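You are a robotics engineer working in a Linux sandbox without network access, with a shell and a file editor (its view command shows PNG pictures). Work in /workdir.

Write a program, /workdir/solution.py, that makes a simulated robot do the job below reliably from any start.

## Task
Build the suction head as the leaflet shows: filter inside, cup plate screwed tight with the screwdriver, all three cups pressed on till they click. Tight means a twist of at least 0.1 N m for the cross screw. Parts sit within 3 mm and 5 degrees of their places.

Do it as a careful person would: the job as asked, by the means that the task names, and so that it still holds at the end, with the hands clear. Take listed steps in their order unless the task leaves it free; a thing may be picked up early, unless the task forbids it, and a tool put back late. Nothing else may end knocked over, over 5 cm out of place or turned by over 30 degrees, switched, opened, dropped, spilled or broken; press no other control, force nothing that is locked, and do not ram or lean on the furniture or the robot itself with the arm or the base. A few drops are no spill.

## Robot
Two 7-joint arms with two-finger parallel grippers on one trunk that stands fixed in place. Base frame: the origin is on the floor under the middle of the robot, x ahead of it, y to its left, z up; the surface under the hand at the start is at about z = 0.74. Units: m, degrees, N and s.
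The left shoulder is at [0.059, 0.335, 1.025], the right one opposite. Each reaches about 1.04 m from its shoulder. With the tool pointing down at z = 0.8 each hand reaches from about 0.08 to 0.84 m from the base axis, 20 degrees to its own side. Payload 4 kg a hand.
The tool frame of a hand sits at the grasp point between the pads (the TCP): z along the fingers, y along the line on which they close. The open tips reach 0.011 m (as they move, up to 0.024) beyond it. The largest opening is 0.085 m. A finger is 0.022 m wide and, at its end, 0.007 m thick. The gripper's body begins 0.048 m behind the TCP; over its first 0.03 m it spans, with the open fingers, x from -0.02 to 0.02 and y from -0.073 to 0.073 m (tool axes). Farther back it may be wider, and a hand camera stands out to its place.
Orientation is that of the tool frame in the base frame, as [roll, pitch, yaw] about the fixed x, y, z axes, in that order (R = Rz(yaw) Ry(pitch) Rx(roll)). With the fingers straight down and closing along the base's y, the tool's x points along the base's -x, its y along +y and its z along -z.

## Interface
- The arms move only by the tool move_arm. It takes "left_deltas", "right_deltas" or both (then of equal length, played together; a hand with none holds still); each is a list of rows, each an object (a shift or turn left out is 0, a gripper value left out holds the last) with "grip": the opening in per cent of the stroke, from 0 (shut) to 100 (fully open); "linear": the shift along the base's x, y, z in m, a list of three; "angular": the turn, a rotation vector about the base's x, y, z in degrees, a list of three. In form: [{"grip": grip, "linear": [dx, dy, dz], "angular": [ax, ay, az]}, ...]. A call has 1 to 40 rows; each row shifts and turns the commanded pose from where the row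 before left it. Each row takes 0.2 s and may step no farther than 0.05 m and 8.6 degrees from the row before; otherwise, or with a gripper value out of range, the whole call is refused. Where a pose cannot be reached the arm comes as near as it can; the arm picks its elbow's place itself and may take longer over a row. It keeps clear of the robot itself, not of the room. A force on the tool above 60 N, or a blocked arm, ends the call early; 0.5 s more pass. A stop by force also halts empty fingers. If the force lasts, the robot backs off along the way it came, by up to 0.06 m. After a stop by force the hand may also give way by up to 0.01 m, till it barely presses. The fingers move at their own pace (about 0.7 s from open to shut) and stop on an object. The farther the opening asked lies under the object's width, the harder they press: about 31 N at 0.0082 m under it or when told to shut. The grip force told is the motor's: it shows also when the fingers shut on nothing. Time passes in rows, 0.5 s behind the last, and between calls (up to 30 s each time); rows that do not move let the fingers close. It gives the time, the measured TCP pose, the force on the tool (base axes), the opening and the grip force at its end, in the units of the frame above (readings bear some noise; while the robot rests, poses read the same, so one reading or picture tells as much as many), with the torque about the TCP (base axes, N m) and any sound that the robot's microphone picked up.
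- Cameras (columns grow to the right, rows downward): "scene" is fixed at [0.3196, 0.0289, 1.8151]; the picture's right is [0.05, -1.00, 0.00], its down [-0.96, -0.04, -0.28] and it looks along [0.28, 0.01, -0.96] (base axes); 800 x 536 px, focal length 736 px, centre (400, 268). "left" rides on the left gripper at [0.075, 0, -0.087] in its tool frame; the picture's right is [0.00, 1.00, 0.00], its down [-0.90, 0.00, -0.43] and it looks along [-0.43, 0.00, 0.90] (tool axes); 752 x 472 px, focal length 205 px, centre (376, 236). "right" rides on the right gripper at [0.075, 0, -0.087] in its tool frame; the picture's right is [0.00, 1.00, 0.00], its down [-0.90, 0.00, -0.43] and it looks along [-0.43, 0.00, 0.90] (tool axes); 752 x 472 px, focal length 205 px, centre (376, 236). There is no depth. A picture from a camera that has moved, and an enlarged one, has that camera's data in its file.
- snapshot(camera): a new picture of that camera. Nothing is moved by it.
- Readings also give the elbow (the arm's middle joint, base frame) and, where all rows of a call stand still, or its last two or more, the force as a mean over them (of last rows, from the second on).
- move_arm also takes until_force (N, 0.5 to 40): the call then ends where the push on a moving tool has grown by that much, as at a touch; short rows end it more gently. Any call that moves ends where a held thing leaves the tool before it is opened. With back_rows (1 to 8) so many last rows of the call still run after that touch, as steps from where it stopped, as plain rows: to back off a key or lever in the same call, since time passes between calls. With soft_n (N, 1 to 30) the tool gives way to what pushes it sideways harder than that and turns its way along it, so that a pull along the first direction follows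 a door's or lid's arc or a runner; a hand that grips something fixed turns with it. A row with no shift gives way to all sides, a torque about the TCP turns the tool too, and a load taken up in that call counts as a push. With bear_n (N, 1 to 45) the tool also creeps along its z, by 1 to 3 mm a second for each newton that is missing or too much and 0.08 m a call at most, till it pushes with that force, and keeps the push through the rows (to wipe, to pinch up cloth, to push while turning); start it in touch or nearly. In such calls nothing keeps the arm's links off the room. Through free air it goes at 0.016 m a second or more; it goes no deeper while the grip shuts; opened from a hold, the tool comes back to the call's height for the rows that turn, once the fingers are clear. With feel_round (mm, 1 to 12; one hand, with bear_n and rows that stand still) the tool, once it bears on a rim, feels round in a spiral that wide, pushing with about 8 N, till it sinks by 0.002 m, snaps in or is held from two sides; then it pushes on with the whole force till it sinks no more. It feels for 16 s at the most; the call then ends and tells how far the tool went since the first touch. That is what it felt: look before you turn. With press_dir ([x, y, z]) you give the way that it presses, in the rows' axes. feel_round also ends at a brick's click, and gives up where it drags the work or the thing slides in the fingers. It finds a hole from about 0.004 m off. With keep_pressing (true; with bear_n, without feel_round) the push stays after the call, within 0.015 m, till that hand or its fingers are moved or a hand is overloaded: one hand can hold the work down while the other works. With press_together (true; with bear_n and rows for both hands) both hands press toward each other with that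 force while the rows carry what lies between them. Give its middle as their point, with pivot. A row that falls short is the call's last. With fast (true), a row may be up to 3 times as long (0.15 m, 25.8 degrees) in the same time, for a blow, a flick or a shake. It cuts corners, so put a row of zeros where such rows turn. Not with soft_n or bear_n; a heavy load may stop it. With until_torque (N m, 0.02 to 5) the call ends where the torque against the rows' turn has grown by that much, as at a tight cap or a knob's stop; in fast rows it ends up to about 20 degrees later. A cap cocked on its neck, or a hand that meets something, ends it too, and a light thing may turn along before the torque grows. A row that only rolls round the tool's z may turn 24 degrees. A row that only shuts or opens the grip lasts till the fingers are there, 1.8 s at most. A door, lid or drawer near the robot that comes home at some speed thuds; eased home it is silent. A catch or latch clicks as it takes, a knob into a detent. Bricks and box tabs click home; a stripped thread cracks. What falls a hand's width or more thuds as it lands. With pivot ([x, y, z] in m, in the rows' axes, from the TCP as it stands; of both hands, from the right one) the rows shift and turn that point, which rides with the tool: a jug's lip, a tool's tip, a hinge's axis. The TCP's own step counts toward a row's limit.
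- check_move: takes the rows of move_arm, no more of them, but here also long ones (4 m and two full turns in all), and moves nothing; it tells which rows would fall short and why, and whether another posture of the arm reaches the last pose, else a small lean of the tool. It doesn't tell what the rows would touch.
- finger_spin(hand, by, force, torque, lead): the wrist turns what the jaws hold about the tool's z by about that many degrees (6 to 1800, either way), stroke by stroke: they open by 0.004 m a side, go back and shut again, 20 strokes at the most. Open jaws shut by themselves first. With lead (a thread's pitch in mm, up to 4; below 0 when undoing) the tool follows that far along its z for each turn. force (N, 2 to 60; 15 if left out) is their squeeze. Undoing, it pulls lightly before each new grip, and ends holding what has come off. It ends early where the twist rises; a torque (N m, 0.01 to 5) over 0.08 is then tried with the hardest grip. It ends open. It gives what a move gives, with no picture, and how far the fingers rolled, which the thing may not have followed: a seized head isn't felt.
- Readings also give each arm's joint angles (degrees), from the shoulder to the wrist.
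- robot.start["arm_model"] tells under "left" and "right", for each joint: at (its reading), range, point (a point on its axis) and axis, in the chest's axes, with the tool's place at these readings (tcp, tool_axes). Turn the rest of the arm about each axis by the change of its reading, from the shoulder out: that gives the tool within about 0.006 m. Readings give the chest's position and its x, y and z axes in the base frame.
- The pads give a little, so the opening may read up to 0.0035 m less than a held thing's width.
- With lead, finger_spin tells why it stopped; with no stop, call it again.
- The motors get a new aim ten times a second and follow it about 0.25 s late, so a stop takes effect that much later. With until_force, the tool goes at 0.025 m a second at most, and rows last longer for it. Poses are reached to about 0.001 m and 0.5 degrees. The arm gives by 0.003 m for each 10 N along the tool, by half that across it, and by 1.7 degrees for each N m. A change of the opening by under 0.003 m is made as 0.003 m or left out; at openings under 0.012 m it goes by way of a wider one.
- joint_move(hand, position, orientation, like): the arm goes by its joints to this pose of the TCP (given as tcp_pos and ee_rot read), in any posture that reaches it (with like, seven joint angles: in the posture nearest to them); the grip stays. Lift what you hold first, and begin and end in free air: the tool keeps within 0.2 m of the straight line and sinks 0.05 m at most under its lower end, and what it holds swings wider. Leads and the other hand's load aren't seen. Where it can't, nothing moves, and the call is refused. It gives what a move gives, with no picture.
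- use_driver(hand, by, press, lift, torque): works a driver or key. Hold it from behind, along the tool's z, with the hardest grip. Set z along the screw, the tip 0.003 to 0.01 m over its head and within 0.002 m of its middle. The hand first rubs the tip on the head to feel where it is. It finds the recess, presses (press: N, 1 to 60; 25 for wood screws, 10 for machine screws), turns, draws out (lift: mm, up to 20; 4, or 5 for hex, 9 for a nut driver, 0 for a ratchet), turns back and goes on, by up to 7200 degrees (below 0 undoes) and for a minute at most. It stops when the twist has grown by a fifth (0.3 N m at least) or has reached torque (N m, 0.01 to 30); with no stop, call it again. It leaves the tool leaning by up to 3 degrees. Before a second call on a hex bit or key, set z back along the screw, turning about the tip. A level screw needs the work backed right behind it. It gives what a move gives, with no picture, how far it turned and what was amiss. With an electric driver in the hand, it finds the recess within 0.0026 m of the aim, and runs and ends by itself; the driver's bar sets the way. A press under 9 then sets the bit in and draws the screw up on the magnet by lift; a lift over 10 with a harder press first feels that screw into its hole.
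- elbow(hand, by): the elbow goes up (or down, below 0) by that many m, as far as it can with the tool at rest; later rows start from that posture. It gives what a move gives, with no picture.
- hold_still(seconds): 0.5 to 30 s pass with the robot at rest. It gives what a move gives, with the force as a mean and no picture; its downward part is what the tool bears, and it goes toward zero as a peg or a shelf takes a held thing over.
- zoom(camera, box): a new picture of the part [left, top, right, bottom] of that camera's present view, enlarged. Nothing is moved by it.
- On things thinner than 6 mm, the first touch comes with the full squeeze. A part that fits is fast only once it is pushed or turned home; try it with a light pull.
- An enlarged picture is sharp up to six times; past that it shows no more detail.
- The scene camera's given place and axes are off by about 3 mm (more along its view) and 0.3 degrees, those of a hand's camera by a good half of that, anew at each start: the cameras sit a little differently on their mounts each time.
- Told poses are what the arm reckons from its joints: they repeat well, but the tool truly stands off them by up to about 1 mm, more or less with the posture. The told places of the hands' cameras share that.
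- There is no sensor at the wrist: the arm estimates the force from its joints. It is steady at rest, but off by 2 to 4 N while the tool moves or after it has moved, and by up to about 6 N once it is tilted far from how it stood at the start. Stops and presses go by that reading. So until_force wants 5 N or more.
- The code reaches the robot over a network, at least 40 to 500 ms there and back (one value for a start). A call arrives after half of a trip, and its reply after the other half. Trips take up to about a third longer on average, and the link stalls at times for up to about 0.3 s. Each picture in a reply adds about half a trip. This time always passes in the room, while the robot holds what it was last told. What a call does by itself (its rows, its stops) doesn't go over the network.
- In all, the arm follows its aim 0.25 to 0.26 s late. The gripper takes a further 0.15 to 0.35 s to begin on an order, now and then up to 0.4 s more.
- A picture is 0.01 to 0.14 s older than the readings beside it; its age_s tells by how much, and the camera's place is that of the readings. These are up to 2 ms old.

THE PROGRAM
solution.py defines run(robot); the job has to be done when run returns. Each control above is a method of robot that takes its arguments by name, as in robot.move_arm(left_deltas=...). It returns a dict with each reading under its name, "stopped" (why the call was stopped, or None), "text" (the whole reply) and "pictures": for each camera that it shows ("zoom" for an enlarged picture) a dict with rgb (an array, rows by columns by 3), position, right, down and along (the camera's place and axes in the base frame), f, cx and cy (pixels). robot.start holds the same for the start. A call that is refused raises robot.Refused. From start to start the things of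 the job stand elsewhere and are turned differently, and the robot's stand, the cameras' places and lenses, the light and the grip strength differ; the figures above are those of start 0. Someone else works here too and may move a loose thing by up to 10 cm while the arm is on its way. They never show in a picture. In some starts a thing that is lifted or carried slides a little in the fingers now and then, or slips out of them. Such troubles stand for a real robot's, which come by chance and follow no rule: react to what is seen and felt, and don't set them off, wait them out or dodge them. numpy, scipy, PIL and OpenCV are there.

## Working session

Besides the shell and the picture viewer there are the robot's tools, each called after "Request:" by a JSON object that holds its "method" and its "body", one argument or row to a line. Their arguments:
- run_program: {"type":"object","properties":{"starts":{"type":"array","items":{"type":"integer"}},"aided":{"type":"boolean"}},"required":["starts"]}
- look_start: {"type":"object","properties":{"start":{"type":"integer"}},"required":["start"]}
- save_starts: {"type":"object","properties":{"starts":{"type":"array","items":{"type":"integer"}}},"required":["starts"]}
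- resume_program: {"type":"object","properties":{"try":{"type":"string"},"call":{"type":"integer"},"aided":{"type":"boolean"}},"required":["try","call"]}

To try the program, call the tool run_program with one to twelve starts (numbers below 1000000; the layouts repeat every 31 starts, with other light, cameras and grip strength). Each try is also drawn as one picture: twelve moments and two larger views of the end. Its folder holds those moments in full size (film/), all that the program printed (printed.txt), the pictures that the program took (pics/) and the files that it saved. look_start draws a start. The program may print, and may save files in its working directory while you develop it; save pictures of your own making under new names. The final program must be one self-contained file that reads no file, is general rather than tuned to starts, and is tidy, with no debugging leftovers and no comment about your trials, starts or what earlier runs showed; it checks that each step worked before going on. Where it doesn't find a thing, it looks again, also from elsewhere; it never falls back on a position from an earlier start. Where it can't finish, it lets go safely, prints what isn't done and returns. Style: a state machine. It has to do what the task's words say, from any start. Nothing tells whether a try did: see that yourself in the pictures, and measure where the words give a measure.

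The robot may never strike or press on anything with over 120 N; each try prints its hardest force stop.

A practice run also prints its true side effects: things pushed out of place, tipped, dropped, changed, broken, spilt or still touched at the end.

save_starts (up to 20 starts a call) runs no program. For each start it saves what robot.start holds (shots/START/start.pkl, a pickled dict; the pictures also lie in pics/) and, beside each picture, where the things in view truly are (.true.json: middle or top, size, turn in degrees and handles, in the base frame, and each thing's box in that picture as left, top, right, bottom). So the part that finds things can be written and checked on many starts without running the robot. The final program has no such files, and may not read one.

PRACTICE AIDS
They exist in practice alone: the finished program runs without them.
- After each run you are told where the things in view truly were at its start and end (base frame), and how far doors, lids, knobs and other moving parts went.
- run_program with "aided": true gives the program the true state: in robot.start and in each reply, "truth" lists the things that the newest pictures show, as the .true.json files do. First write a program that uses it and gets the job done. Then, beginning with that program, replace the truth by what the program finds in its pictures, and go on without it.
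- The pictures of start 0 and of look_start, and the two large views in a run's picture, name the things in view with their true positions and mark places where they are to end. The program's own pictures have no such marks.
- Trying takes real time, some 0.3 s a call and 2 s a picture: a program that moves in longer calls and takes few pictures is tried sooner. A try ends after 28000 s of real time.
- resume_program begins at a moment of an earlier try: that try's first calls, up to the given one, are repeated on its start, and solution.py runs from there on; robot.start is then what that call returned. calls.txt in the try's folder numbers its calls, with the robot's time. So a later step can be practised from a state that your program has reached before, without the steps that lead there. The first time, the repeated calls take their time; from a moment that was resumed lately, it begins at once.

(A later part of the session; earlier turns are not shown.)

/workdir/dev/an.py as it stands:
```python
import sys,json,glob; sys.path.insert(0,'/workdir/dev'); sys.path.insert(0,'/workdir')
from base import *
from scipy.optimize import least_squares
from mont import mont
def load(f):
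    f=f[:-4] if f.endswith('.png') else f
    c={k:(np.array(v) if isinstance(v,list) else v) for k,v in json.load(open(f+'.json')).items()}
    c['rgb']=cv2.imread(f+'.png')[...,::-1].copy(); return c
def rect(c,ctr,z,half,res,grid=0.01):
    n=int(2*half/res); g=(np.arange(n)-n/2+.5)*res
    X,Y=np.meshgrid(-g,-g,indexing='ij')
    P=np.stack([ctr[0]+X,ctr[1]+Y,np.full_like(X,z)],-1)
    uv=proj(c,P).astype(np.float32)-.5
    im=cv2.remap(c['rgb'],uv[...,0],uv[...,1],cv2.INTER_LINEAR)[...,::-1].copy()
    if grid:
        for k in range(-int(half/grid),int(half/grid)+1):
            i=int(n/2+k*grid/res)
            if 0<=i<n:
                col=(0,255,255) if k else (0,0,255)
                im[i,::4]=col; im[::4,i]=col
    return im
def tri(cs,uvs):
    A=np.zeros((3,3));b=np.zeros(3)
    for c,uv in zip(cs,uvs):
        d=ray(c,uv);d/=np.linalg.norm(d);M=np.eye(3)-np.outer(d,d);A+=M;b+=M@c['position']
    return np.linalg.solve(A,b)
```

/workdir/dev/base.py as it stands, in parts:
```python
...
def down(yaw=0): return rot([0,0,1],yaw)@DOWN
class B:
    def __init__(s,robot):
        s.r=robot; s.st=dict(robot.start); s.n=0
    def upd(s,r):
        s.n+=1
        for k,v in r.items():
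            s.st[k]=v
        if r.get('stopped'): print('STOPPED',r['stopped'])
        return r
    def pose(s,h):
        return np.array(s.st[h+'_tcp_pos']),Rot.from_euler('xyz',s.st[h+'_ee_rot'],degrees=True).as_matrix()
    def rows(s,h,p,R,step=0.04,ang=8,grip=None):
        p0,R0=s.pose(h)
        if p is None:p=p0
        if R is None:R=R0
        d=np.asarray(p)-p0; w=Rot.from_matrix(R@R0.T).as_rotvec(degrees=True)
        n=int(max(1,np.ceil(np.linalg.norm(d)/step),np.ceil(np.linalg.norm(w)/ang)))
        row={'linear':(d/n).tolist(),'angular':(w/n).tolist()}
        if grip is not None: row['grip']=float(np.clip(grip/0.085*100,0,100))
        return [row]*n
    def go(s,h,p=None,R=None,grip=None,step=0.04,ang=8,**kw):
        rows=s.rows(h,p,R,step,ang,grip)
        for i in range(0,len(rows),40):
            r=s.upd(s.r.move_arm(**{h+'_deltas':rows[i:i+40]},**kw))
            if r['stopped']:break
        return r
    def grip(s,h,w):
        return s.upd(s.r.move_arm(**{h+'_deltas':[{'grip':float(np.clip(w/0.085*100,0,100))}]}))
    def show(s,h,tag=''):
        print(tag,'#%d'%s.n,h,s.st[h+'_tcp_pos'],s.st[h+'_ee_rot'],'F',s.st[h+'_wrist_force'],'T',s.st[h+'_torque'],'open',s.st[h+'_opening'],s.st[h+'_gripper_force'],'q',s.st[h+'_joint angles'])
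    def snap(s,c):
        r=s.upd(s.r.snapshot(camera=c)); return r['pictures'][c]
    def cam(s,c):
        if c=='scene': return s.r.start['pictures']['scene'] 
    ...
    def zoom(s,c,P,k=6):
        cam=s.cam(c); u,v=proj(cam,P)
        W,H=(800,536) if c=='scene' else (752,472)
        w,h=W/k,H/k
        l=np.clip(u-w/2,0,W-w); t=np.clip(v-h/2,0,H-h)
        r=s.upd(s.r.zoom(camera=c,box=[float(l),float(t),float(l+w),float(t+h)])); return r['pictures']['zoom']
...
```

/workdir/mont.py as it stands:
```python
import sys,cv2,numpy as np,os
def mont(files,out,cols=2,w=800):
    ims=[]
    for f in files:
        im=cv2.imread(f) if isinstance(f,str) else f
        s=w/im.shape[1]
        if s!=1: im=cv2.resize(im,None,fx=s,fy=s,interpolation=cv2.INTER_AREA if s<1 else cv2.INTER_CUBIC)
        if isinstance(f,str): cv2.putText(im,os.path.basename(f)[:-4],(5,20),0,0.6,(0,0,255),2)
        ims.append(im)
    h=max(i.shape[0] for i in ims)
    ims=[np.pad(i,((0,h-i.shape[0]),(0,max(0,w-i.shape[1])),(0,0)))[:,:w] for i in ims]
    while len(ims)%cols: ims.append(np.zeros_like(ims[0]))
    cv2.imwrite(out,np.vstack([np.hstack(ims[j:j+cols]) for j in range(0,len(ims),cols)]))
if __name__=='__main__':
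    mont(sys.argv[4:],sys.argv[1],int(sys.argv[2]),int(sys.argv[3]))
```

View /workdir/v/a.png

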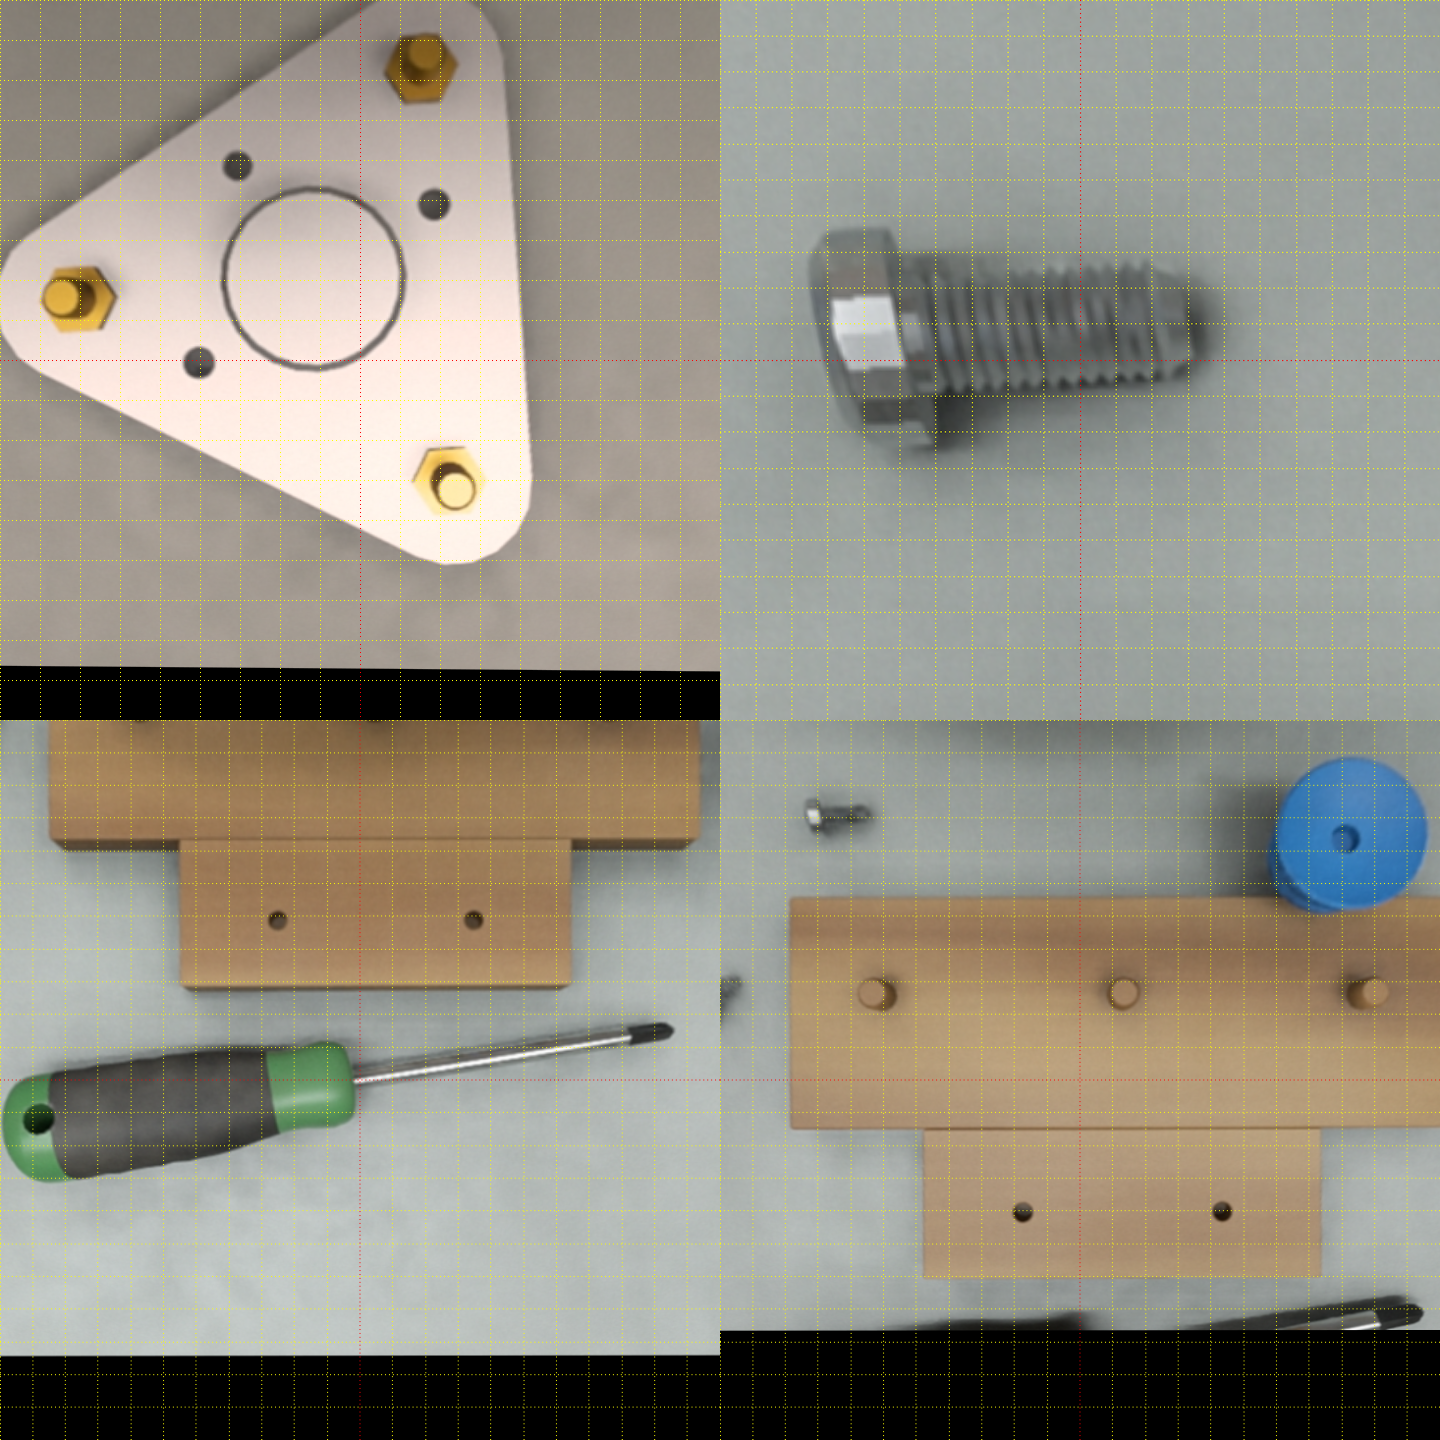

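```bash
cd /workdir; cat >> dev/base.py <<'EOF'
def tip(w):
    s=-0.088+w/2/0.057
    return 0.024-0.057*(1-np.sqrt(1-s*s))
def frame(z,x):
    z=np.asarray(z,float);z=z/np.linalg.norm(z);x=np.asarray(x,float);x=x-z*(x@z);x/=np.linalg.norm(x)
    return np.stack([x,np.cross(z,x),z],1)
def extra(r): 
    return [l for l in r['text'].split('\n') if not l.startswith(('left_','right_','chest','t:','left joints','right joints'))]
EOF
cat > solution.py <<'EOF'
import sys; sys.path.insert(0,'/workdir/dev')
from base import *
def run(robot):
    b=B(robot); L='left'
    H=np.array([0.600,0.090,0.817])
    b.go('right',[0.40,-0.30,1.0],down())
    F=np.array([0.667,0.181])
    b.go(L,[*F,0.88],down(45),grip=0.05)
    b.go(L,[*F,0.778-0.011+tip(0.032)],down(45),step=0.025); b.show(L)
    b.grip(L,0.022); b.show(L,'grip filter')
    b.go(L,[*F,0.89],down(45)); b.show(L)
    b.go(L,[*H[:2],0.875],down(45)); b.go(L,[*H[:2],0.875],down(45)); b.show(L)
    p,R=b.pose(L); b.zoom(L,p+R@[0,0,0.04],4)
    r=b.go(L,[*H[:2],0.835],down(45),step=0.004,until_force=8); b.show(L,'ins'); print(extra(r))
    b.zoom('scene',H,6)
    r=b.grip(L,0.05);print(extra(r))
    b.go(L,[*H[:2],0.93],down(45)); b.zoom(L,H,5)
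    C=np.array([0.6193,0.4659])
    b.go(L,[*C,0.88],down(34),grip=0.056)
    b.go(L,[*C,0.752+tip(0.04)],down(34),step=0.025); b.show(L)
    b.grip(L,0.0); b.show(L,'grip plate')
    b.go(L,[*C,0.89],down(34)); b.show(L)
    p,R=b.pose(L); b.zoom(L,p+R@[0,0,0.03],2)
    b.go(L,[*H[:2],0.89],down(0)); b.go(L,[*H[:2],0.875],down(0)); b.show(L)
    p,R=b.pose(L); b.zoom(L,p+R@[0,0,0.03],2)
    r=b.go(L,[*H[:2],0.845],down(0),step=0.003,until_force=8); b.show(L,'ins'); print(extra(r))
    b.zoom('scene',H,6)
    r=b.grip(L,0.056);print(extra(r))
    b.go(L,[*H[:2],0.93],down(0))
    b.go(L,[H[0]+0.075,H[1],0.91],down(0)); b.zoom(L,H,2)
    # photograph the right hand
    b.go(L,[0.42,0.12,1.05],frame([0,-1,-0.3],[0,0,1]),grip=0.085); b.show(L)
    b.go('right',[0.42,-0.15,0.90],down(0),grip=0.02); b.show('right')
    b.zoom(L,[0.42,-0.15,1.0],1.5); b.zoom(L,[0.42,-0.15,0.91],5)
    b.go('right',[0.42,-0.15,0.90],down(-90),grip=0.02); b.show('right')
    b.zoom(L,[0.42,-0.15,1.0],1.5); b.zoom(L,[0.42,-0.15,0.91],5)
EOF
```

```text
(no output)
```

Request:
{"method": "run_program", "body": {
  "starts": [0],
  "aided": true
}}

```text
start 0: the program ran to its end; ended at 42 s after 34 calls; force stops 0; side effects: none; picture: runs/005_start0/film.png
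truly, at the start (base frame, m): air filter middle [0.667, 0.181, 0.759], turned -29.0 degrees; cup plate middle [0.606, 0.457, 0.755], turned -56.0 degrees; cross screw middle [0.722, -0.047, 0.744], turned -29.0 degrees; cross screw middle [0.665, -0.007, 0.744], turned 11.0 degrees; suction cup middle [0.644, -0.278, 0.758], turned 31.0 degrees; suction cup middle [0.727, 0.158, 0.758], turned 92.0 degrees; suction cup middle [0.705, -0.194, 0.758], turned -172.0 degrees; cross screwdriver middle [0.551, -0.128, 0.755], turned -81.0 degrees
truly, at the end (base frame, m): air filter middle [0.6, 0.09, 0.81], turned -29.0 degrees; cup plate middle [0.585, 0.089, 0.834], turned -83.0 degrees; cross screw middle [0.722, -0.047, 0.744], turned -29.0 degrees; cross screw middle [0.665, -0.007, 0.744], turned 11.0 degrees; suction cup middle [0.644, -0.278, 0.758], turned 31.0 degrees; suction cup middle [0.727, 0.158, 0.758], turned 92.0 degrees; suction cup middle [0.705, -0.194, 0.758], turned -172.0 degrees; cross screwdriver middle [0.551, -0.128, 0.755], turned -81.0 degrees
.2, -22.8, 62.3, 21.9, 62.4, 108.2]
 #5 left [0.6661, 0.182, 0.8887] [-180.0, -0.4, -135.2] F [0.7, 0.3, 0.5] T [-0.03, 0.31, 0.08] open 0.0317 25.1 q [3.5, 53.1, -24.7, 56.0, 19.8, 74.8, 110.7]
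 #7 left [0.6005, 0.0902, 0.8736] [-179.7, -0.2, -134.9] F [0.8, -0.4, 0.8] T [0.05, 0.2, 0.16] open 0.0317 25.1 q [11.9, 49.0, -24.7, 67.8, 19.8, 66.9, 98.3]
STOPPED stopped in row 10 (left hand): the force on the tool changed by as much as was asked; the commanded pose now lies on the row's line, as far along as the tool got
ins #9 left [0.5994, 0.09, 0.8406] [180.0, 0.0, -134.9] F [0.1, -0.7, 1.3] T [-0.09, 0.08, 0.22] open 0.0317 25.4 q [12.3, 51.2, -23.9, 69.7, 20.8, 63.2, 97.4]
["stopped in row 10 (left hand): the force on the tool changed by as much as was asked; the commanded pose now lies on the row's line, as far along as the tool got"]
[]
 #15 left [0.6189, 0.4661, 0.7742] [179.9, 0.2, -146.4] F [-0.7, 0.3, 0.9] T [-0.18, 0.12, 0.18] open 0.0563 0.1 q [-27.1, 55.3, -26.0, 76.7, 26.7, 53.8, 141.5]
grip plate #16 left [0.619, 0.466, 0.7743] [-180.0, 0.3, -146.4] F [1.0, 0.0, 1.1] T [-0.09, 0.25, 0.12] open 0.0419 30.6 q [-27.1, 55.3, -26.0, 76.8, 26.7, 53.7, 141.5]
 #17 left [0.6191, 0.4661, 0.89] [179.8, -0.2, -145.9] F [0.5, -1.1, -2.2] T [0.17, 0.28, 0.19] open 0.0419 31.0 q [-28.1, 47.2, -29.4, 70.0, 22.8, 68.6, 144.3]
 #20 left [0.5997, 0.0894, 0.8758] [-179.9, -0.2, 179.7] F [-0.3, -0.1, -2.9] T [0.07, 0.13, 0.03] open 0.0416 30.4 q [7.4, 51.6, -36.0, 66.8, 29.1, 70.3, 137.9]
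STOPPED stopped in row 10 (left hand): the force on the tool changed by as much as was asked; the commanded pose now lies on the row's line, as far along as the tool got
ins #22 left [0.5997, 0.0902, 0.8552] [-180.0, -0.2, -179.7] F [0.0, 1.0, -0.6] T [-0.21, -0.02, 0.11] open 0.0416 30.8 q [7.4, 52.9, -35.3, 68.4, 29.8, 67.6, 136.8]
["stopped in row 10 (left hand): the force on the tool changed by as much as was asked; the commanded pose now lies on the row's line, as far along as the tool got"]
[]
 #28 left [0.4204, 0.1215, 1.0507] [179.8, -73.2, -89.8] F [-0.4, -5.5, -0.1] T [0.0, -0.02, 0.03] open 0.0851 0.0 q [-55.4, 46.0, -64.4, 116.9, -45.7, 49.2, 123.7]
 #29 right [0.4196, -0.1499, 0.8992] [-179.8, 0.3, 179.8] F [1.0, 0.0, -1.0] T [-0.18, 0.2, 0.16] open 0.0203 0.0 q [-10.0, 33.7, -54.3, 106.5, 32.9, 56.9, 121.1]
 #32 right [0.4198, -0.1498, 0.901] [-179.9, -0.2, 89.9] F [1.2, -0.4, -1.2] T [0.12, 0.12, 0.04] open 0.0203 0.2 q [4.3, 26.1, -30.4, 106.7, 16.2, 51.6, 47.6]
```

```bash
cd /workdir; P=runs/005_start0/pics; python3 mont.py v/a.png 3 600 $(ls $P/*.png | sed -n 4,10p);  python3 mont.py v/b.png 2 752 $(ls $P/*.png | sed -n 11,14p); cat runs/005_start0/calls.txt | tr '\n' ';'
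```

```text
1 1.6 s move_arm;2 4.1 s move_arm;3 5.5 s move_arm;4 7.5 s move_arm;5 8.7 s move_arm;6 9.9 s move_arm;7 10.7 s move_arm;8 10.8 s zoom;9 13.7 s move_arm;10 13.8 s zoom;11 15.1 s move_arm;12 16.3 s move_arm;13 16.4 s zoom;14 19.0 s move_arm;15 20.6 s move_arm;16 22.3 s move_arm;17 23.5 s move_arm;18 23.6 s zoom;19 26.3 s move_arm;20 27.2 s move_arm;21 27.3 s zoom;22 29.9 s move_arm;23 30.0 s zoom;24 31.3 s move_arm;25 32.3 s move_arm;26 33.3 s move_arm;27 33.4 s zoom;28 37.0 s move_arm;29 38.7 s move_arm;30 38.8 s zoom;31 38.9 s zoom;32 42.0 s move_arm;33 42.2 s zoom;34 42.3 s zoom;
```

View /workdir/v/a.png

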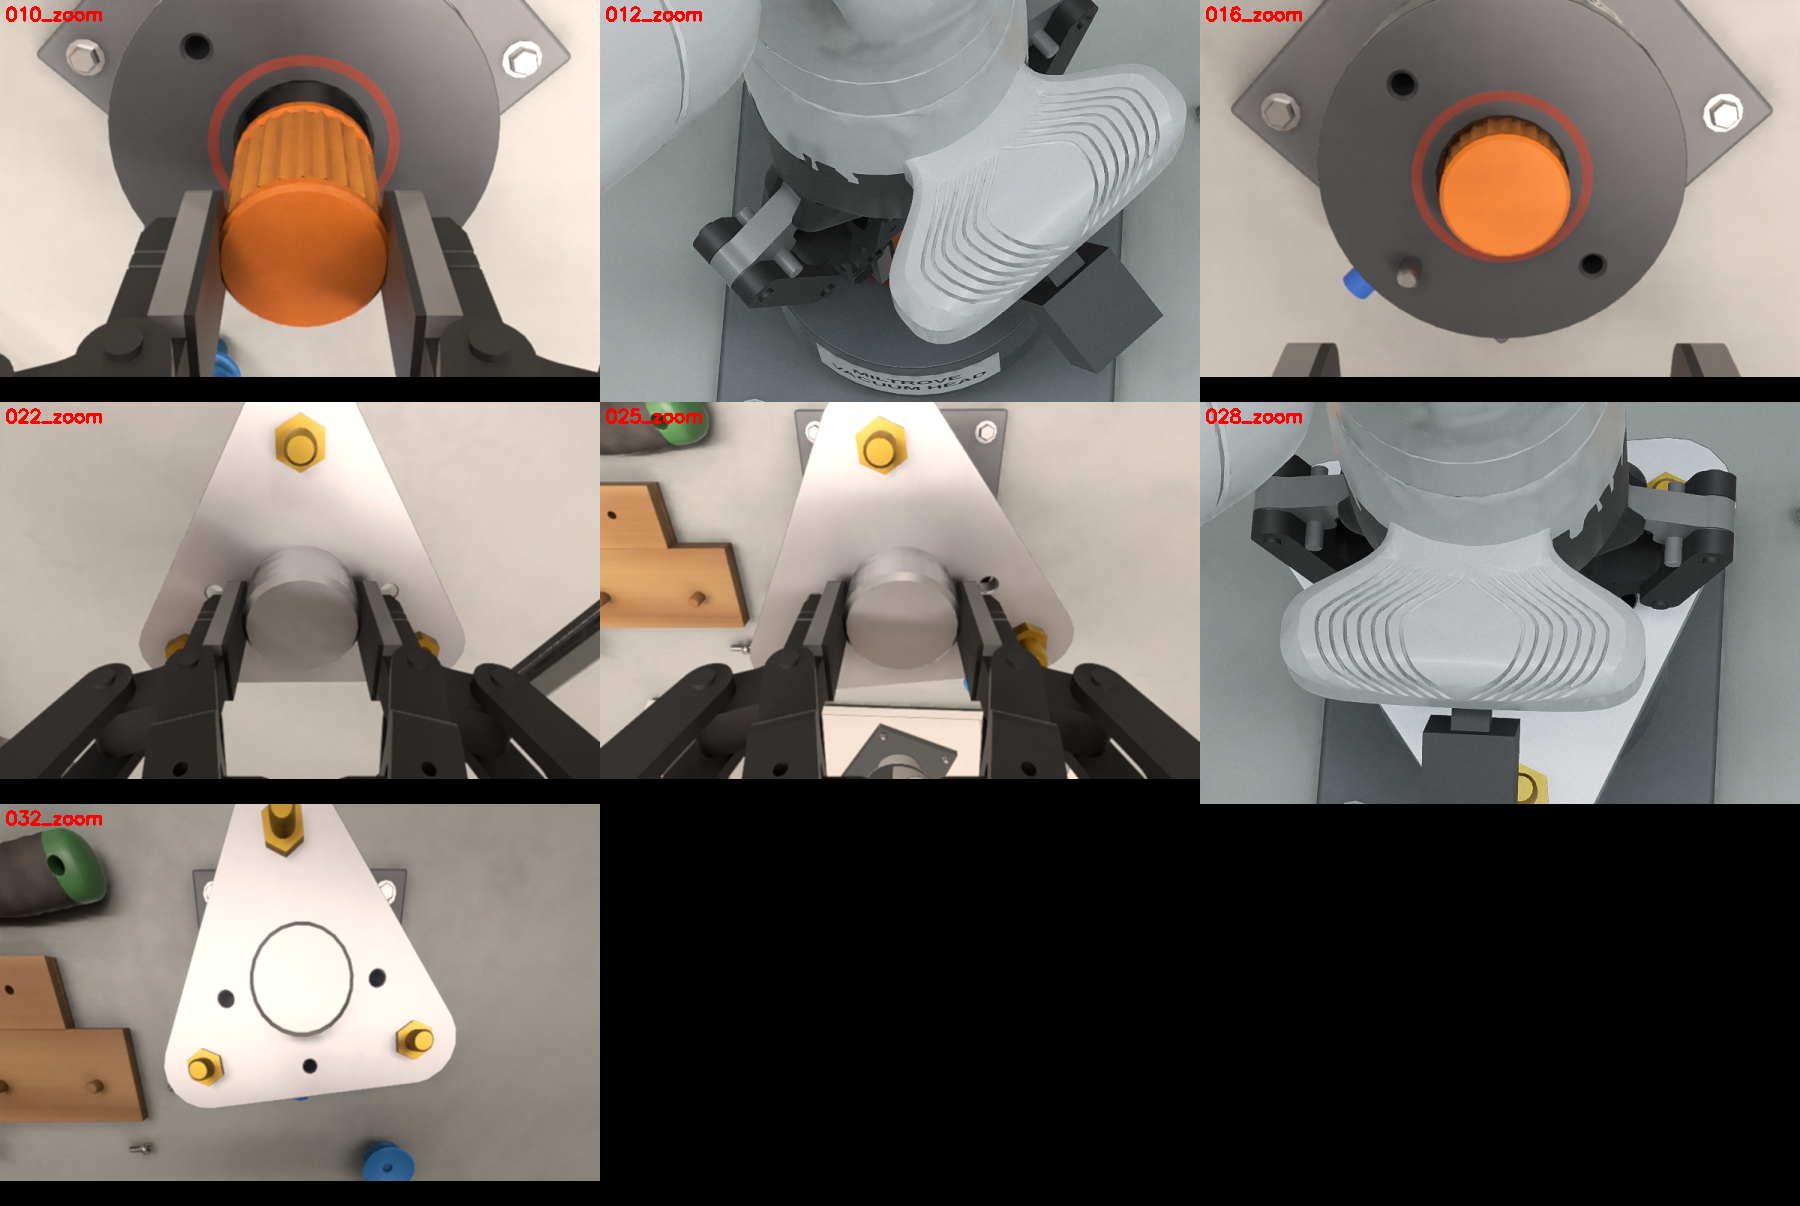

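View /workdir/v/b.png

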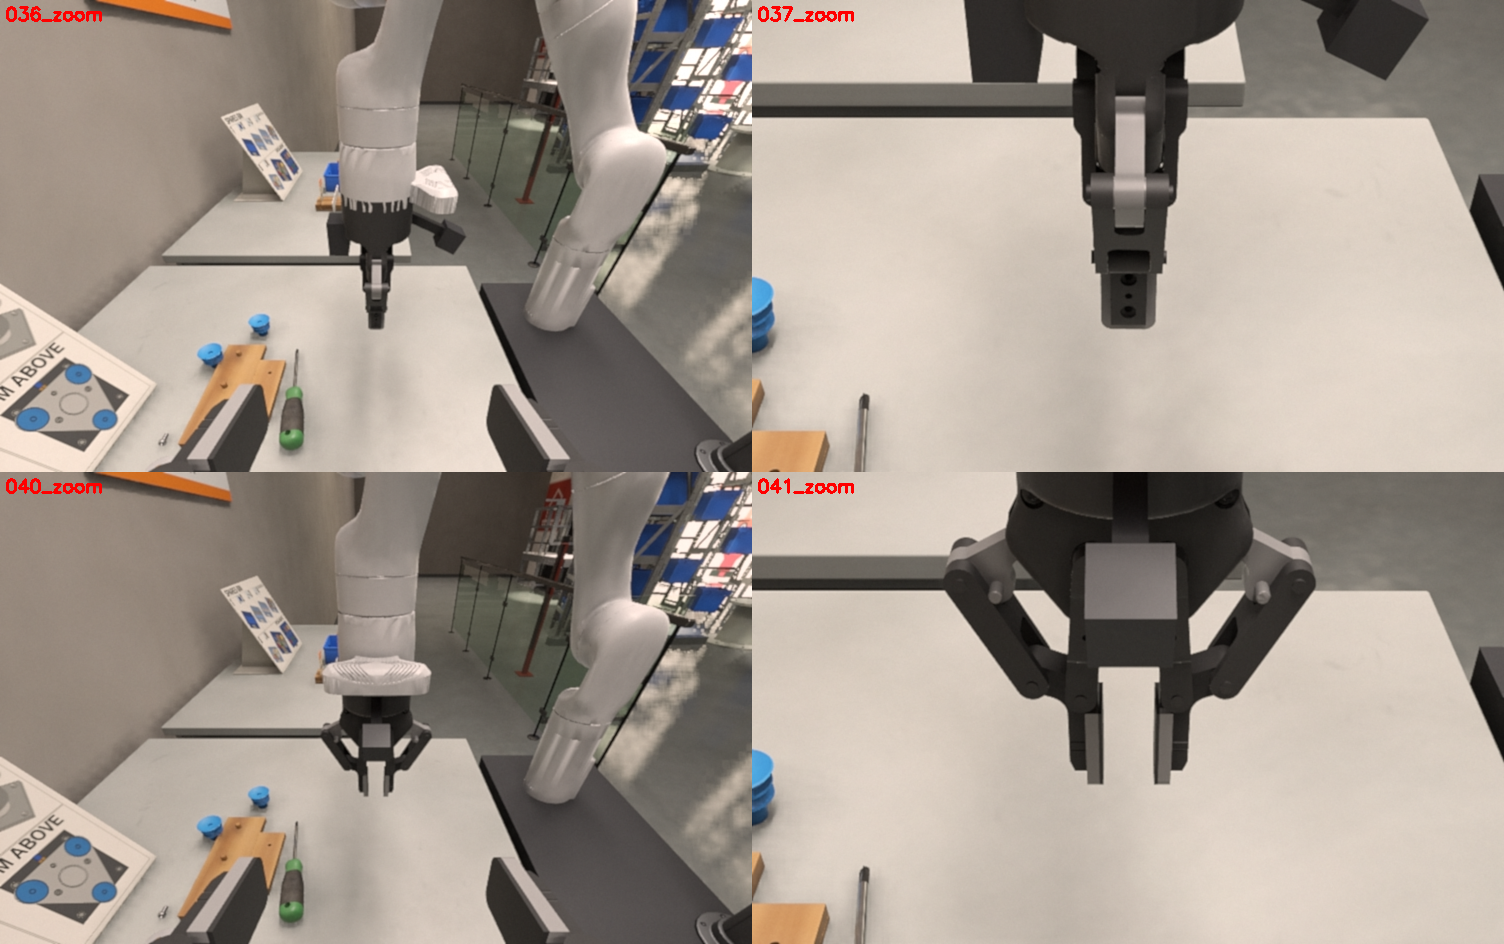

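```bash
cd /workdir; cat > solution.py <<'EOF'
import sys; sys.path.insert(0,'/workdir/dev')
from base import *
def run(robot):
    b=B(robot); L='left'
    p,R=b.pose(L)
    for h in('left','right'):
        q,Q=b.pose(h); b.zoom(h,q+Q@[0,0,0.0],3.5)
    def mv(d,n=1,still=0,w=(0,0,0)):
        nonlocal p,R
        rows=[{'linear':(np.array(d)/n).tolist(),'angular':(np.array(w)/n).tolist()}]*n+[{}]*still
        b.upd(robot.move_arm(left_deltas=rows)); p=p+d; R=Rot.from_rotvec(w,degrees=True).as_matrix()@R
        q,Q=b.pose(L); print(d,n,still,w,'err mm',((q-p)*1e3).round(1),Rot.from_matrix(Q@R.T).as_rotvec(degrees=True).round(2),b.st['left_wrist_force'])
    mv([0.1,-0.1,-0.1],4); mv([0,0,0]); mv([0,0,0],still=3)
    mv([0,0,-0.03],2); mv([0,0,-0.003]); mv([0.001,0,0]); mv([0.0005,0,0]); mv([0.0003,0,0]); mv([-0.0003,0,0]);mv([0,0.0005,0]);mv([0,0.0005,0]);mv([0,-0.001,0]);mv([0,0,-0.001]);mv([0,0,-0.005],5);mv([0,0,-0.01],5)
    mv([0,0,0],w=(0,0,1)); mv([0,0,0],4,w=(0,0,30));mv([0,0,0],w=(0,0,0.5));mv([0,0,0.05],2);mv([0,0,-0.05],2);mv([0,0,0.05],2,2);mv([0,0,-0.05],2,2);mv([0,0,0.05],10);mv([0,0,-0.05],10)
    for i in range(3): mv([-0.2,0.1,0],6); mv([0.2,-0.1,0],6)
EOF
cat > dev/m3.py <<'EOF'
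from an import *
ims=[]
for i in (0,1,2,3,4,6):
    for h in('left','right'):
        c=load(f'/workdir/shots/{i}/pics/000_{h}')
        im=cv2.resize(c['rgb'][255:335,256:496,::-1],None,fx=2.5,fy=2.5,interpolation=cv2.INTER_CUBIC)
        for x in (120,480): im[:,x]=(0,0,255)
        im[38,:]=(0,0,255)
        ims.append(im)
mont(ims,'/workdir/v/a.png',3,600)
EOF
cd dev; python3 m3.py
```

```text
(no output)
```

Request:
{"method": "run_program", "body": {
  "starts": [0],
  "aided": true
}}

```text
start 0: the program ran to its end; ended at 42 s after 32 calls; force stops 0; side effects: none; picture: runs/006_start0/film.png
truly, at the start (base frame, m): air filter middle [0.667, 0.181, 0.759], turned -29.0 degrees; cup plate middle [0.606, 0.457, 0.755], turned -56.0 degrees; cross screw middle [0.722, -0.047, 0.744], turned -29.0 degrees; cross screw middle [0.665, -0.007, 0.744], turned 11.0 degrees; suction cup middle [0.644, -0.278, 0.758], turned 31.0 degrees; suction cup middle [0.727, 0.158, 0.758], turned 92.0 degrees; suction cup middle [0.705, -0.194, 0.758], turned -172.0 degrees; cross screwdriver middle [0.551, -0.128, 0.755], turned -81.0 degrees
truly, at the end (base frame, m): air filter middle [0.667, 0.181, 0.759], turned -29.0 degrees; cup plate middle [0.606, 0.457, 0.755], turned -56.0 degrees; cross screw middle [0.722, -0.047, 0.744], turned -29.0 degrees; cross screw middle [0.665, -0.007, 0.744], turned 11.0 degrees; suction cup middle [0.644, -0.278, 0.758], turned 31.0 degrees; suction cup middle [0.727, 0.158, 0.758], turned 92.0 degrees; suction cup middle [0.705, -0.194, 0.758], turned -172.0 degrees; cross screwdriver middle [0.551, -0.128, 0.755], turned -81.0 degrees; leaflet middle [0.891, 0.059, 0.873], turned -93.0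 degrees
1, -0.1] 4 0 (0, 0, 0) err mm [ 0.4  0.1 -0.1] [ 0.1  0.2 -0. ] [1.0, -0.3, 0.5]
[0, 0, 0] 1 0 (0, 0, 0) err mm [-0.4 -0.1 -0.1] [0. 0. 0.] [0.3, -0.2, 0.2]
[0, 0, 0] 1 3 (0, 0, 0) err mm [-0.3  0.   0. ] [0. 0. 0.] [0.3, -0.1, 0.2]
[0, 0, -0.03] 2 0 (0, 0, 0) err mm [-0.5  0.2  0.2] [ 0.   0.1 -0. ] [-0.4, 0.3, 2.0]
[0, 0, -0.003] 1 0 (0, 0, 0) err mm [-0.6  0.1  0. ] [0. 0. 0.] [0.8, 0.7, 0.9]
[0.001, 0, 0] 1 0 (0, 0, 0) err mm [-0.6  0.4  0.2] [0. 0. 0.] [0.4, 0.5, 1.3]
[0.0005, 0, 0] 1 0 (0, 0, 0) err mm [-0.1  0.3  0.1] [0. 0. 0.] [0.5, 1.0, 1.6]
[0.0003, 0, 0] 1 0 (0, 0, 0) err mm [-0.5  0.3  0. ] [0. 0. 0.] [0.6, 0.9, 1.5]
[-0.0003, 0, 0] 1 0 (0, 0, 0) err mm [-0.2  0.3  0.1] [0. 0. 0.] [0.5, 0.9, 1.5]
[0, 0.0005, 0] 1 0 (0, 0, 0) err mm [-0.2 -0.2  0.1] [0. 0. 0.] [0.6, 0.9, 1.5]
[0, 0.0005, 0] 1 0 (0, 0, 0) err mm [-0.2  0.4  0. ] [0. 0. 0.] [-0.2, 0.6, 1.3]
[0, -0.001, 0] 1 0 (0, 0, 0) err mm [-0.2  0.4  0.5] [0. 0. 0.] [-0.5, 0.5, 0.2]
[0, 0, -0.001] 1 0 (0, 0, 0) err mm [-0.3  0.3 -0.1] [0. 0. 0.] [-0.3, 0.6, 1.1]
[0, 0, -0.005] 5 0 (0, 0, 0) err mm [ 0.3 -0.2 -0.2] [0. 0. 0.] [-0.2, -1.0, 1.2]
[0, 0, -0.01] 5 0 (0, 0, 0) err mm [-0.1 -0.2 -0.1] [ 0.   0.1 -0. ] [0.2, -1.8, 1.8]
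[0, 0, 0] 1 0 (0, 0, 1) err mm [-0.1 -0.3  0.2] [ 0.  0. -0.] [-0.8, -1.0, 1.8]
[0, 0, 0] 4 0 (0, 0, 30) err mm [-0.6  0.1  0. ] [0.17 0.1  0.2 ] [0.8, -0.1, 0.7]
[0, 0, 0] 1 0 (0, 0, 0.5) err mm [-0.5  0.3  0. ] [0.17 0.1  0.1 ] [1.2, -0.4, 0.8]
[0, 0, 0.05] 2 0 (0, 0, 0) err mm [-0.6  0.3  0.4] [0.09 0.05 0.  ] [-0.2, -0.6, 1.7]
[0, 0, -0.05] 2 0 (0, 0, 0) err mm [-0.5 -0.6  0. ] [0.12 0.19 0.1 ] [0.5, 0.2, 0.7]
[0, 0, 0.05] 2 2 (0, 0, 0) err mm [ 0.1 -0.5  0.5] [0.09 0.05 0.  ] [0.2, 1.4, 0.6]
[0, 0, -0.05] 2 2 (0, 0, 0) err mm [-0.5 -0.3 -0.1] [0.17 0.1  0.  ] [-0.3, -0.2, 1.3]
[0, 0, 0.05] 10 0 (0, 0, 0) err mm [0.1 0.3 0.3] [0.09 0.05 0.  ] [0.0, -0.2, -0.8]
[0, 0, -0.05] 10 0 (0, 0, 0) err mm [-0.2  0.  -0.1] [ 0.12  0.19 -0.  ] [-0.8, -0.3, 1.9]
[-0.2, 0.1, 0] 6 0 (0, 0, 0) err mm [-0.4  0.9  0.7] [ 0.1  -0.17  0.1 ] [0.2, -0.4, 0.2]
[0.2, -0.1, 0] 6 0 (0, 0, 0) err mm [-0.4 -0.7 -0.4] [ 0.12  0.19 -0.  ] [0.1, 0.5, 2.6]
[-0.2, 0.1, 0] 6 0 (0, 0, 0) err mm [ 0.5 -0.5  0.2] [0.17 0.1  0.1 ] [0.5, 0.9, 0.5]
[0.2, -0.1, 0] 6 0 (0, 0, 0) err mm [-0.3  0.5  0.5] [0.09 0.05 0.1 ] [1.3, 0.8, 1.0]
[-0.2, 0.1, 0] 6 0 (0, 0, 0) err mm [ 0.4 -0.4  0.5] [0.17 0.1  0.1 ] [0.7, -1.4, 0.5]
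[0.2, -0.1, 0] 6 0 (0, 0, 0) err mm [-0.3  0.7  0.5] [0.09 0.05 0.1 ] [-1.6, -0.1, 0.7]
```

View /workdir/v/a.png

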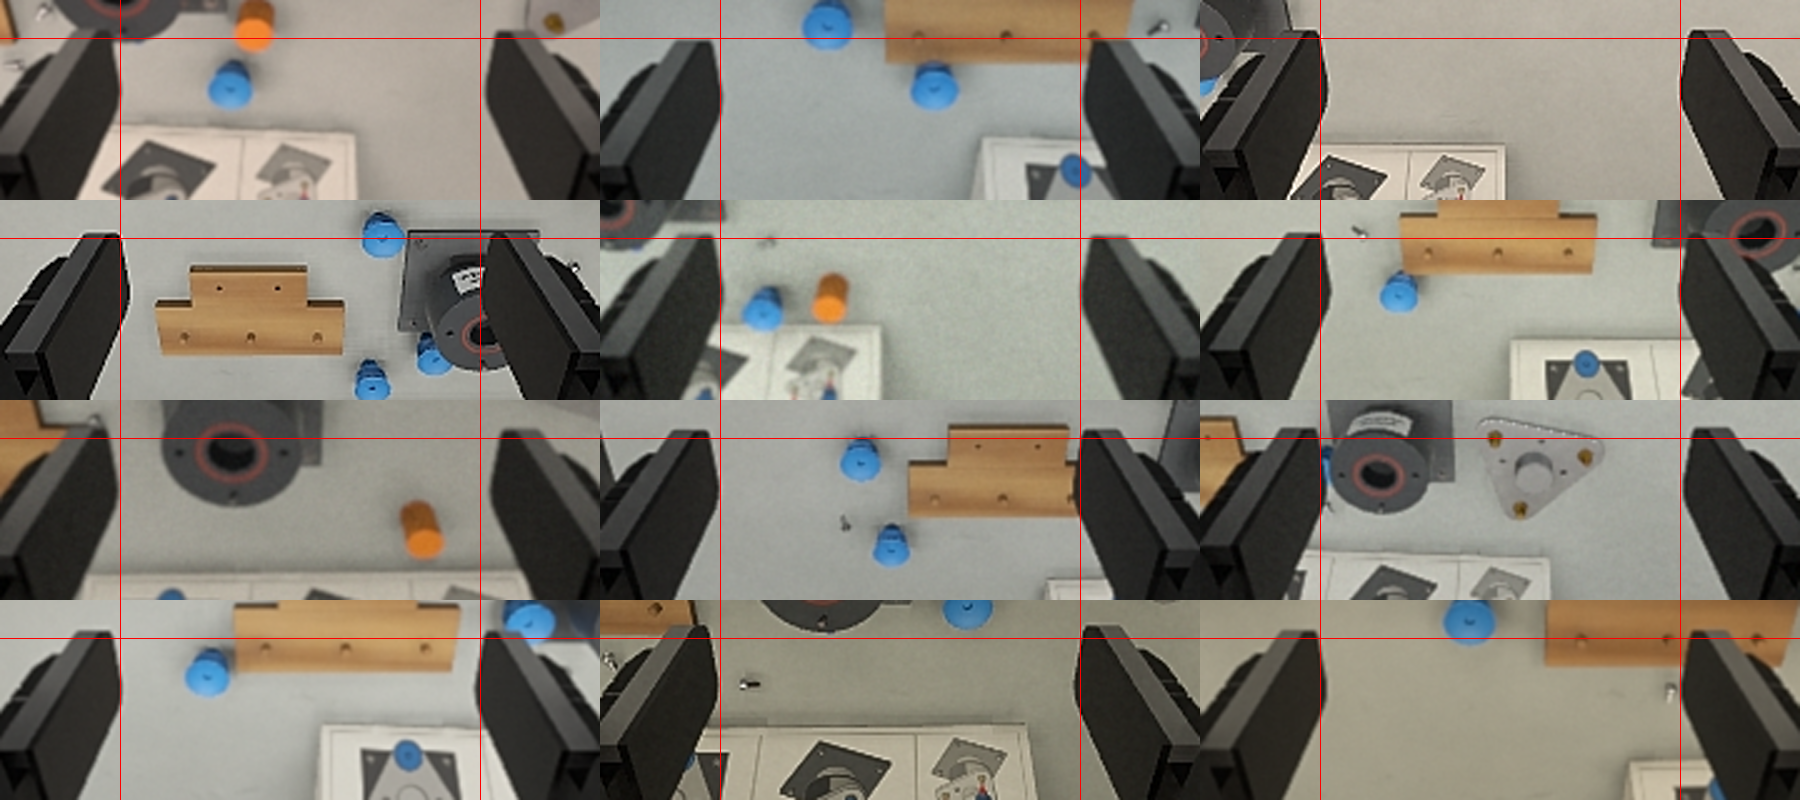

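```bash
cd /workdir; python3 - <<'EOF'
import re
s=open('dev/base.py').read()
s=s.replace("s.r=robot; s.st=dict(robot.start); s.n=0","s.r=robot; s.st=dict(robot.start); s.n=0; s.cmd={h:s.pose(h) for h in('left','right')}")
s=s.replace("        p0,R0=s.pose(h)\n        if p is None","        p0,R0=s.cmd[h]\n        if p is None")
s=s.replace("        row={'linear'","        s.cmd[h]=(np.array(p,float),R)\n        row={'linear'")
s=s.replace("            if r['stopped']:break\n        return r","""            if r['stopped']:break
        if r['stopped'] or kw.get('bear_n') or np.linalg.norm(s.pose(h)[0]-s.cmd[h][0])>0.004:
            if not r['stopped']: print('resync',s.pose(h)[0]-s.cmd[h][0],extra(r))
            s.cmd[h]=s.pose(h)
        return r
    def call(s,name,**kw):
        r=s.upd(getattr(s.r,name)(**kw)); h=kw.get('hand')
        if h: s.cmd[h]=s.pose(h); s.show(h,name)
        print(extra(r)); return r""")
s=s.replace("if r.get('stopped'): print('STOPPED',r['stopped'])","if r.get('stopped'): print('STOPPED',r['stopped'][:110])")
s=s.replace("if not l.startswith(('left_','right_','chest','t:','left joints','right joints'))","if not l.startswith(('left_','right_','chest','t:','left joints','right joints','stopped in'))")
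open('dev/base.py','w').write(s)
EOF
cat > solution.py <<'EOF'
import sys; sys.path.insert(0,'/workdir/dev')
from base import *
def run(robot):
    b=B(robot); L='left'; Rr='right'
    H=np.array([0.600,0.090,0.817])
    b.go(L,[*H[:2],0.87],down(-7))
    r=b.go(L,[*H[:2],0.845],down(-7),step=0.002,until_force=10); b.show(L,'ins'); print(extra(r))
    r=b.grip(L,0.056);print(extra(r))
    b.go(L,[*H[:2],0.93],down(0))
    b.go(L,[H[0]+0.075,H[1],0.91],down(0)); b.zoom(L,H,3)
    b.go(L,[0.45,0.25,1.0],down(0))
    # screw: head at +y
    S=np.array([0.7238,-0.0425]); # shank 3mm from head... axis along -y
    hd=np.array([-0.05,1,0]); hd/=np.linalg.norm(hd)
    under=np.array([0.7232,-0.0372,0.745])   # underside of head
    R=frame([0.12,0,-1],hd)
    b.go(Rr,[0.66,-0.045,0.86],down(-90),grip=0.02)
    b.zoom(Rr,under,6)
    b.go(Rr,[0.66,-0.045-0.075,0.80],down(-90),grip=0.02)
    b.zoom(Rr,under,6)
    b.go(Rr,[0.665,-0.007-0.075,0.83],down(-90),grip=0.02)
    b.zoom(Rr,[0.665,-0.007,0.744],6)
EOF
```

```text
(no output)
```

Request:
{"method": "resume_program", "body": {
  "try": "runs/005_start0",
  "call": 21,
  "aided": true
}}

```text
start 0: the program ran to its end; ended at 43 s after 13 calls; force stops 0; side effects: none; picture: runs/007_start0/film.png
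truly, at the start (base frame, m): air filter middle [0.667, 0.181, 0.759], turned -29.0 degrees; cup plate middle [0.606, 0.457, 0.755], turned -56.0 degrees; cross screw middle [0.722, -0.047, 0.744], turned -29.0 degrees; cross screw middle [0.665, -0.007, 0.744], turned 11.0 degrees; suction cup middle [0.644, -0.278, 0.758], turned 31.0 degrees; suction cup middle [0.727, 0.158, 0.758], turned 92.0 degrees; suction cup middle [0.705, -0.194, 0.758], turned -172.0 degrees; cross screwdriver middle [0.551, -0.128, 0.755], turned -81.0 degrees
truly, at the end (base frame, m): air filter middle [0.599, 0.09, 0.81], turned -29.0 degrees; cup plate middle [0.585, 0.09, 0.83], turned -90.0 degrees; cross screw middle [0.722, -0.047, 0.744], turned -29.0 degrees; cross screw middle [0.665, -0.007, 0.744], turned 11.0 degrees; suction cup middle [0.644, -0.278, 0.758], turned 31.0 degrees; suction cup middle [0.727, 0.158, 0.758], turned 92.0 degrees; suction cup middle [0.705, -0.194, 0.758], turned -172.0 degrees; cross screwdriver middle [0.551, -0.128, 0.755], turned -81.0 degrees; leaflet middle [0.891, 0.059, 0.873], turned -93.0 degrees
STOPPED stopped in row 13 (left hand): the force on the tool changed by as much as was asked; the commanded pose now l
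ins #2 left [0.6003, 0.0898, 0.8497] [-180.0, -0.1, 173.4] F [0.2, -0.5, 0.0] T [-0.07, 0.2, 0.29] open 0.0416 30.1 q [6.9, 53.6, -36.6, 68.6, 31.3, 67.5, 142.7]
[]
[]
```

```bash
cd /workdir/dev; cat > m4.py <<'EOF'
from an import *
fs=sorted(glob.glob('/workdir/runs/007_start0/pics/*_zoom.png'));print(fs)
cs=[load(f) for f in fs[-4:]]
mont([rect(cs[0],[0.6,0.09],0.823,0.07,0.00025),rect(cs[1],[0.722,-0.044],0.744,0.02,0.00006,0.002),rect(cs[2],[0.722,-0.044],0.744,0.02,0.00006,0.002),rect(cs[3],[0.665,-0.007],0.744,0.02,0.00006,0.002)],'/workdir/v/a.png',4,450)
EOF
python3 m4.py
```

```text
['/workdir/runs/007_start0/pics/026_zoom.png', '/workdir/runs/007_start0/pics/034_zoom.png', '/workdir/runs/007_start0/pics/038_zoom.png', '/workdir/runs/007_start0/pics/040_zoom.png', '/workdir/runs/007_start0/pics/042_zoom.png']
```

View /workdir/v/a.png

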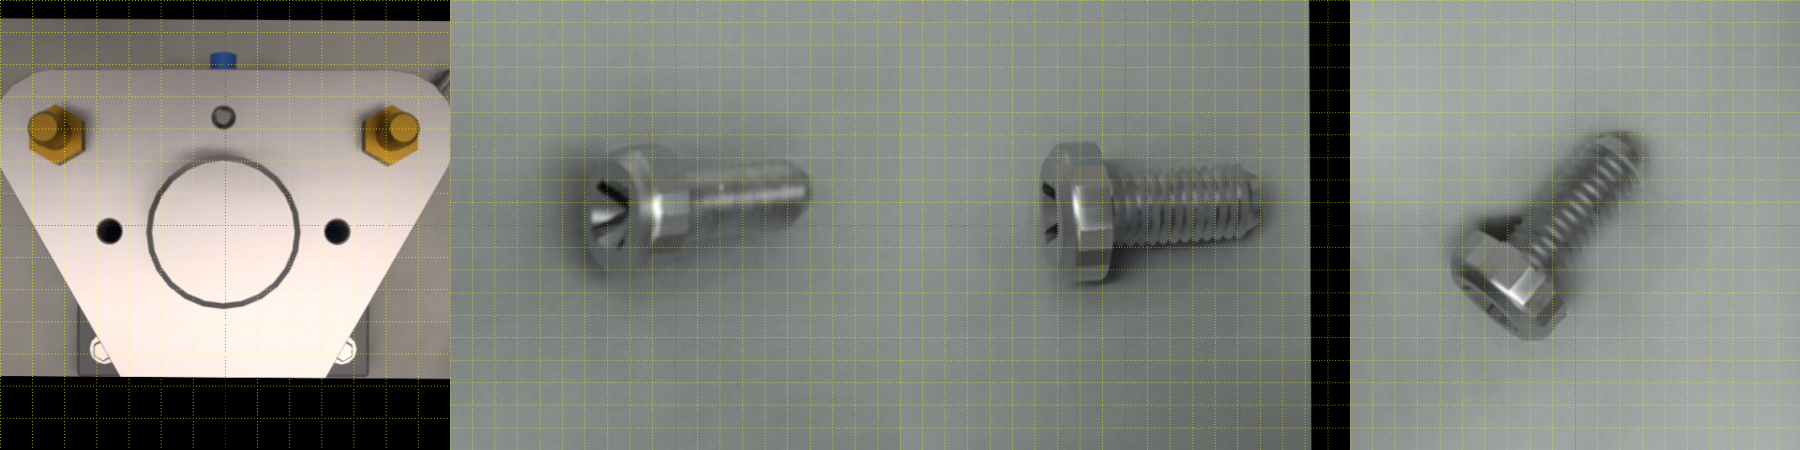

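```bash
cd /workdir; tail -3 runs/007_start0/calls.txt; cat > solution.py <<'EOF'
import sys; sys.path.insert(0,'/workdir/dev')
from base import *
def run(robot):
    b=B(robot); L='left'; Rr='right'
    H=np.array([0.600,0.090,0.815])
    under=np.array([0.7232,-0.0428,0.7445])
    R=down(-88); p=under-R[:,0]*0.0145
    b.go(Rr,[*p[:2],0.80],R,grip=0.018); b.show(Rr)
    b.go(Rr,[*p[:2],0.770],R,step=0.02)
    r=b.go(Rr,[*p[:2],0.760],R,step=0.001,until_force=5); b.show(Rr,'touch')
    q,_=b.pose(Rr); b.go(Rr,q+[0,0,0.0005],R); b.show(Rr)
    b.zoom(Rr,under,6)
    b.grip(Rr,0); b.show(Rr,'grip')
    b.zoom(Rr,under,6)
    q,_=b.pose(Rr)
    b.go(Rr,q+[0,0,0.1],R); b.show(Rr)
    a=np.radians(45); M=np.array([0.45,0,0.92])
    RG=frame([0,np.sin(a),-np.cos(a)],[0,1,1])
    ut=np.array([0.0145,0,0.0237-0.005])
    b.go(Rr,M-RG@ut,RG); b.show(Rr)
    b.zoom(Rr,M,6)
    h=RG@[np.cos(np.radians(12)),0,-np.sin(np.radians(12))]
    RL=frame(-h,[0,1,0])
    b.go(L,[0.45,0.2,1.0],down(135),grip=0.024)
    b.go(L,[0.45,0.15,1.0],down(260))
    b.go(L,M+h*(0.0237+0.03),RL); b.show(L)
    b.zoom(L,M,6); b.zoom('scene',M,6)
    b.go(L,M+h*(0.0237+0.004),RL,step=0.01); b.show(L)
    b.zoom(L,M,6); b.zoom(Rr,M,6)
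EOF
```

```text
32 42.0 s zoom
33 43.1 s move_arm
34 43.2 s zoom
```

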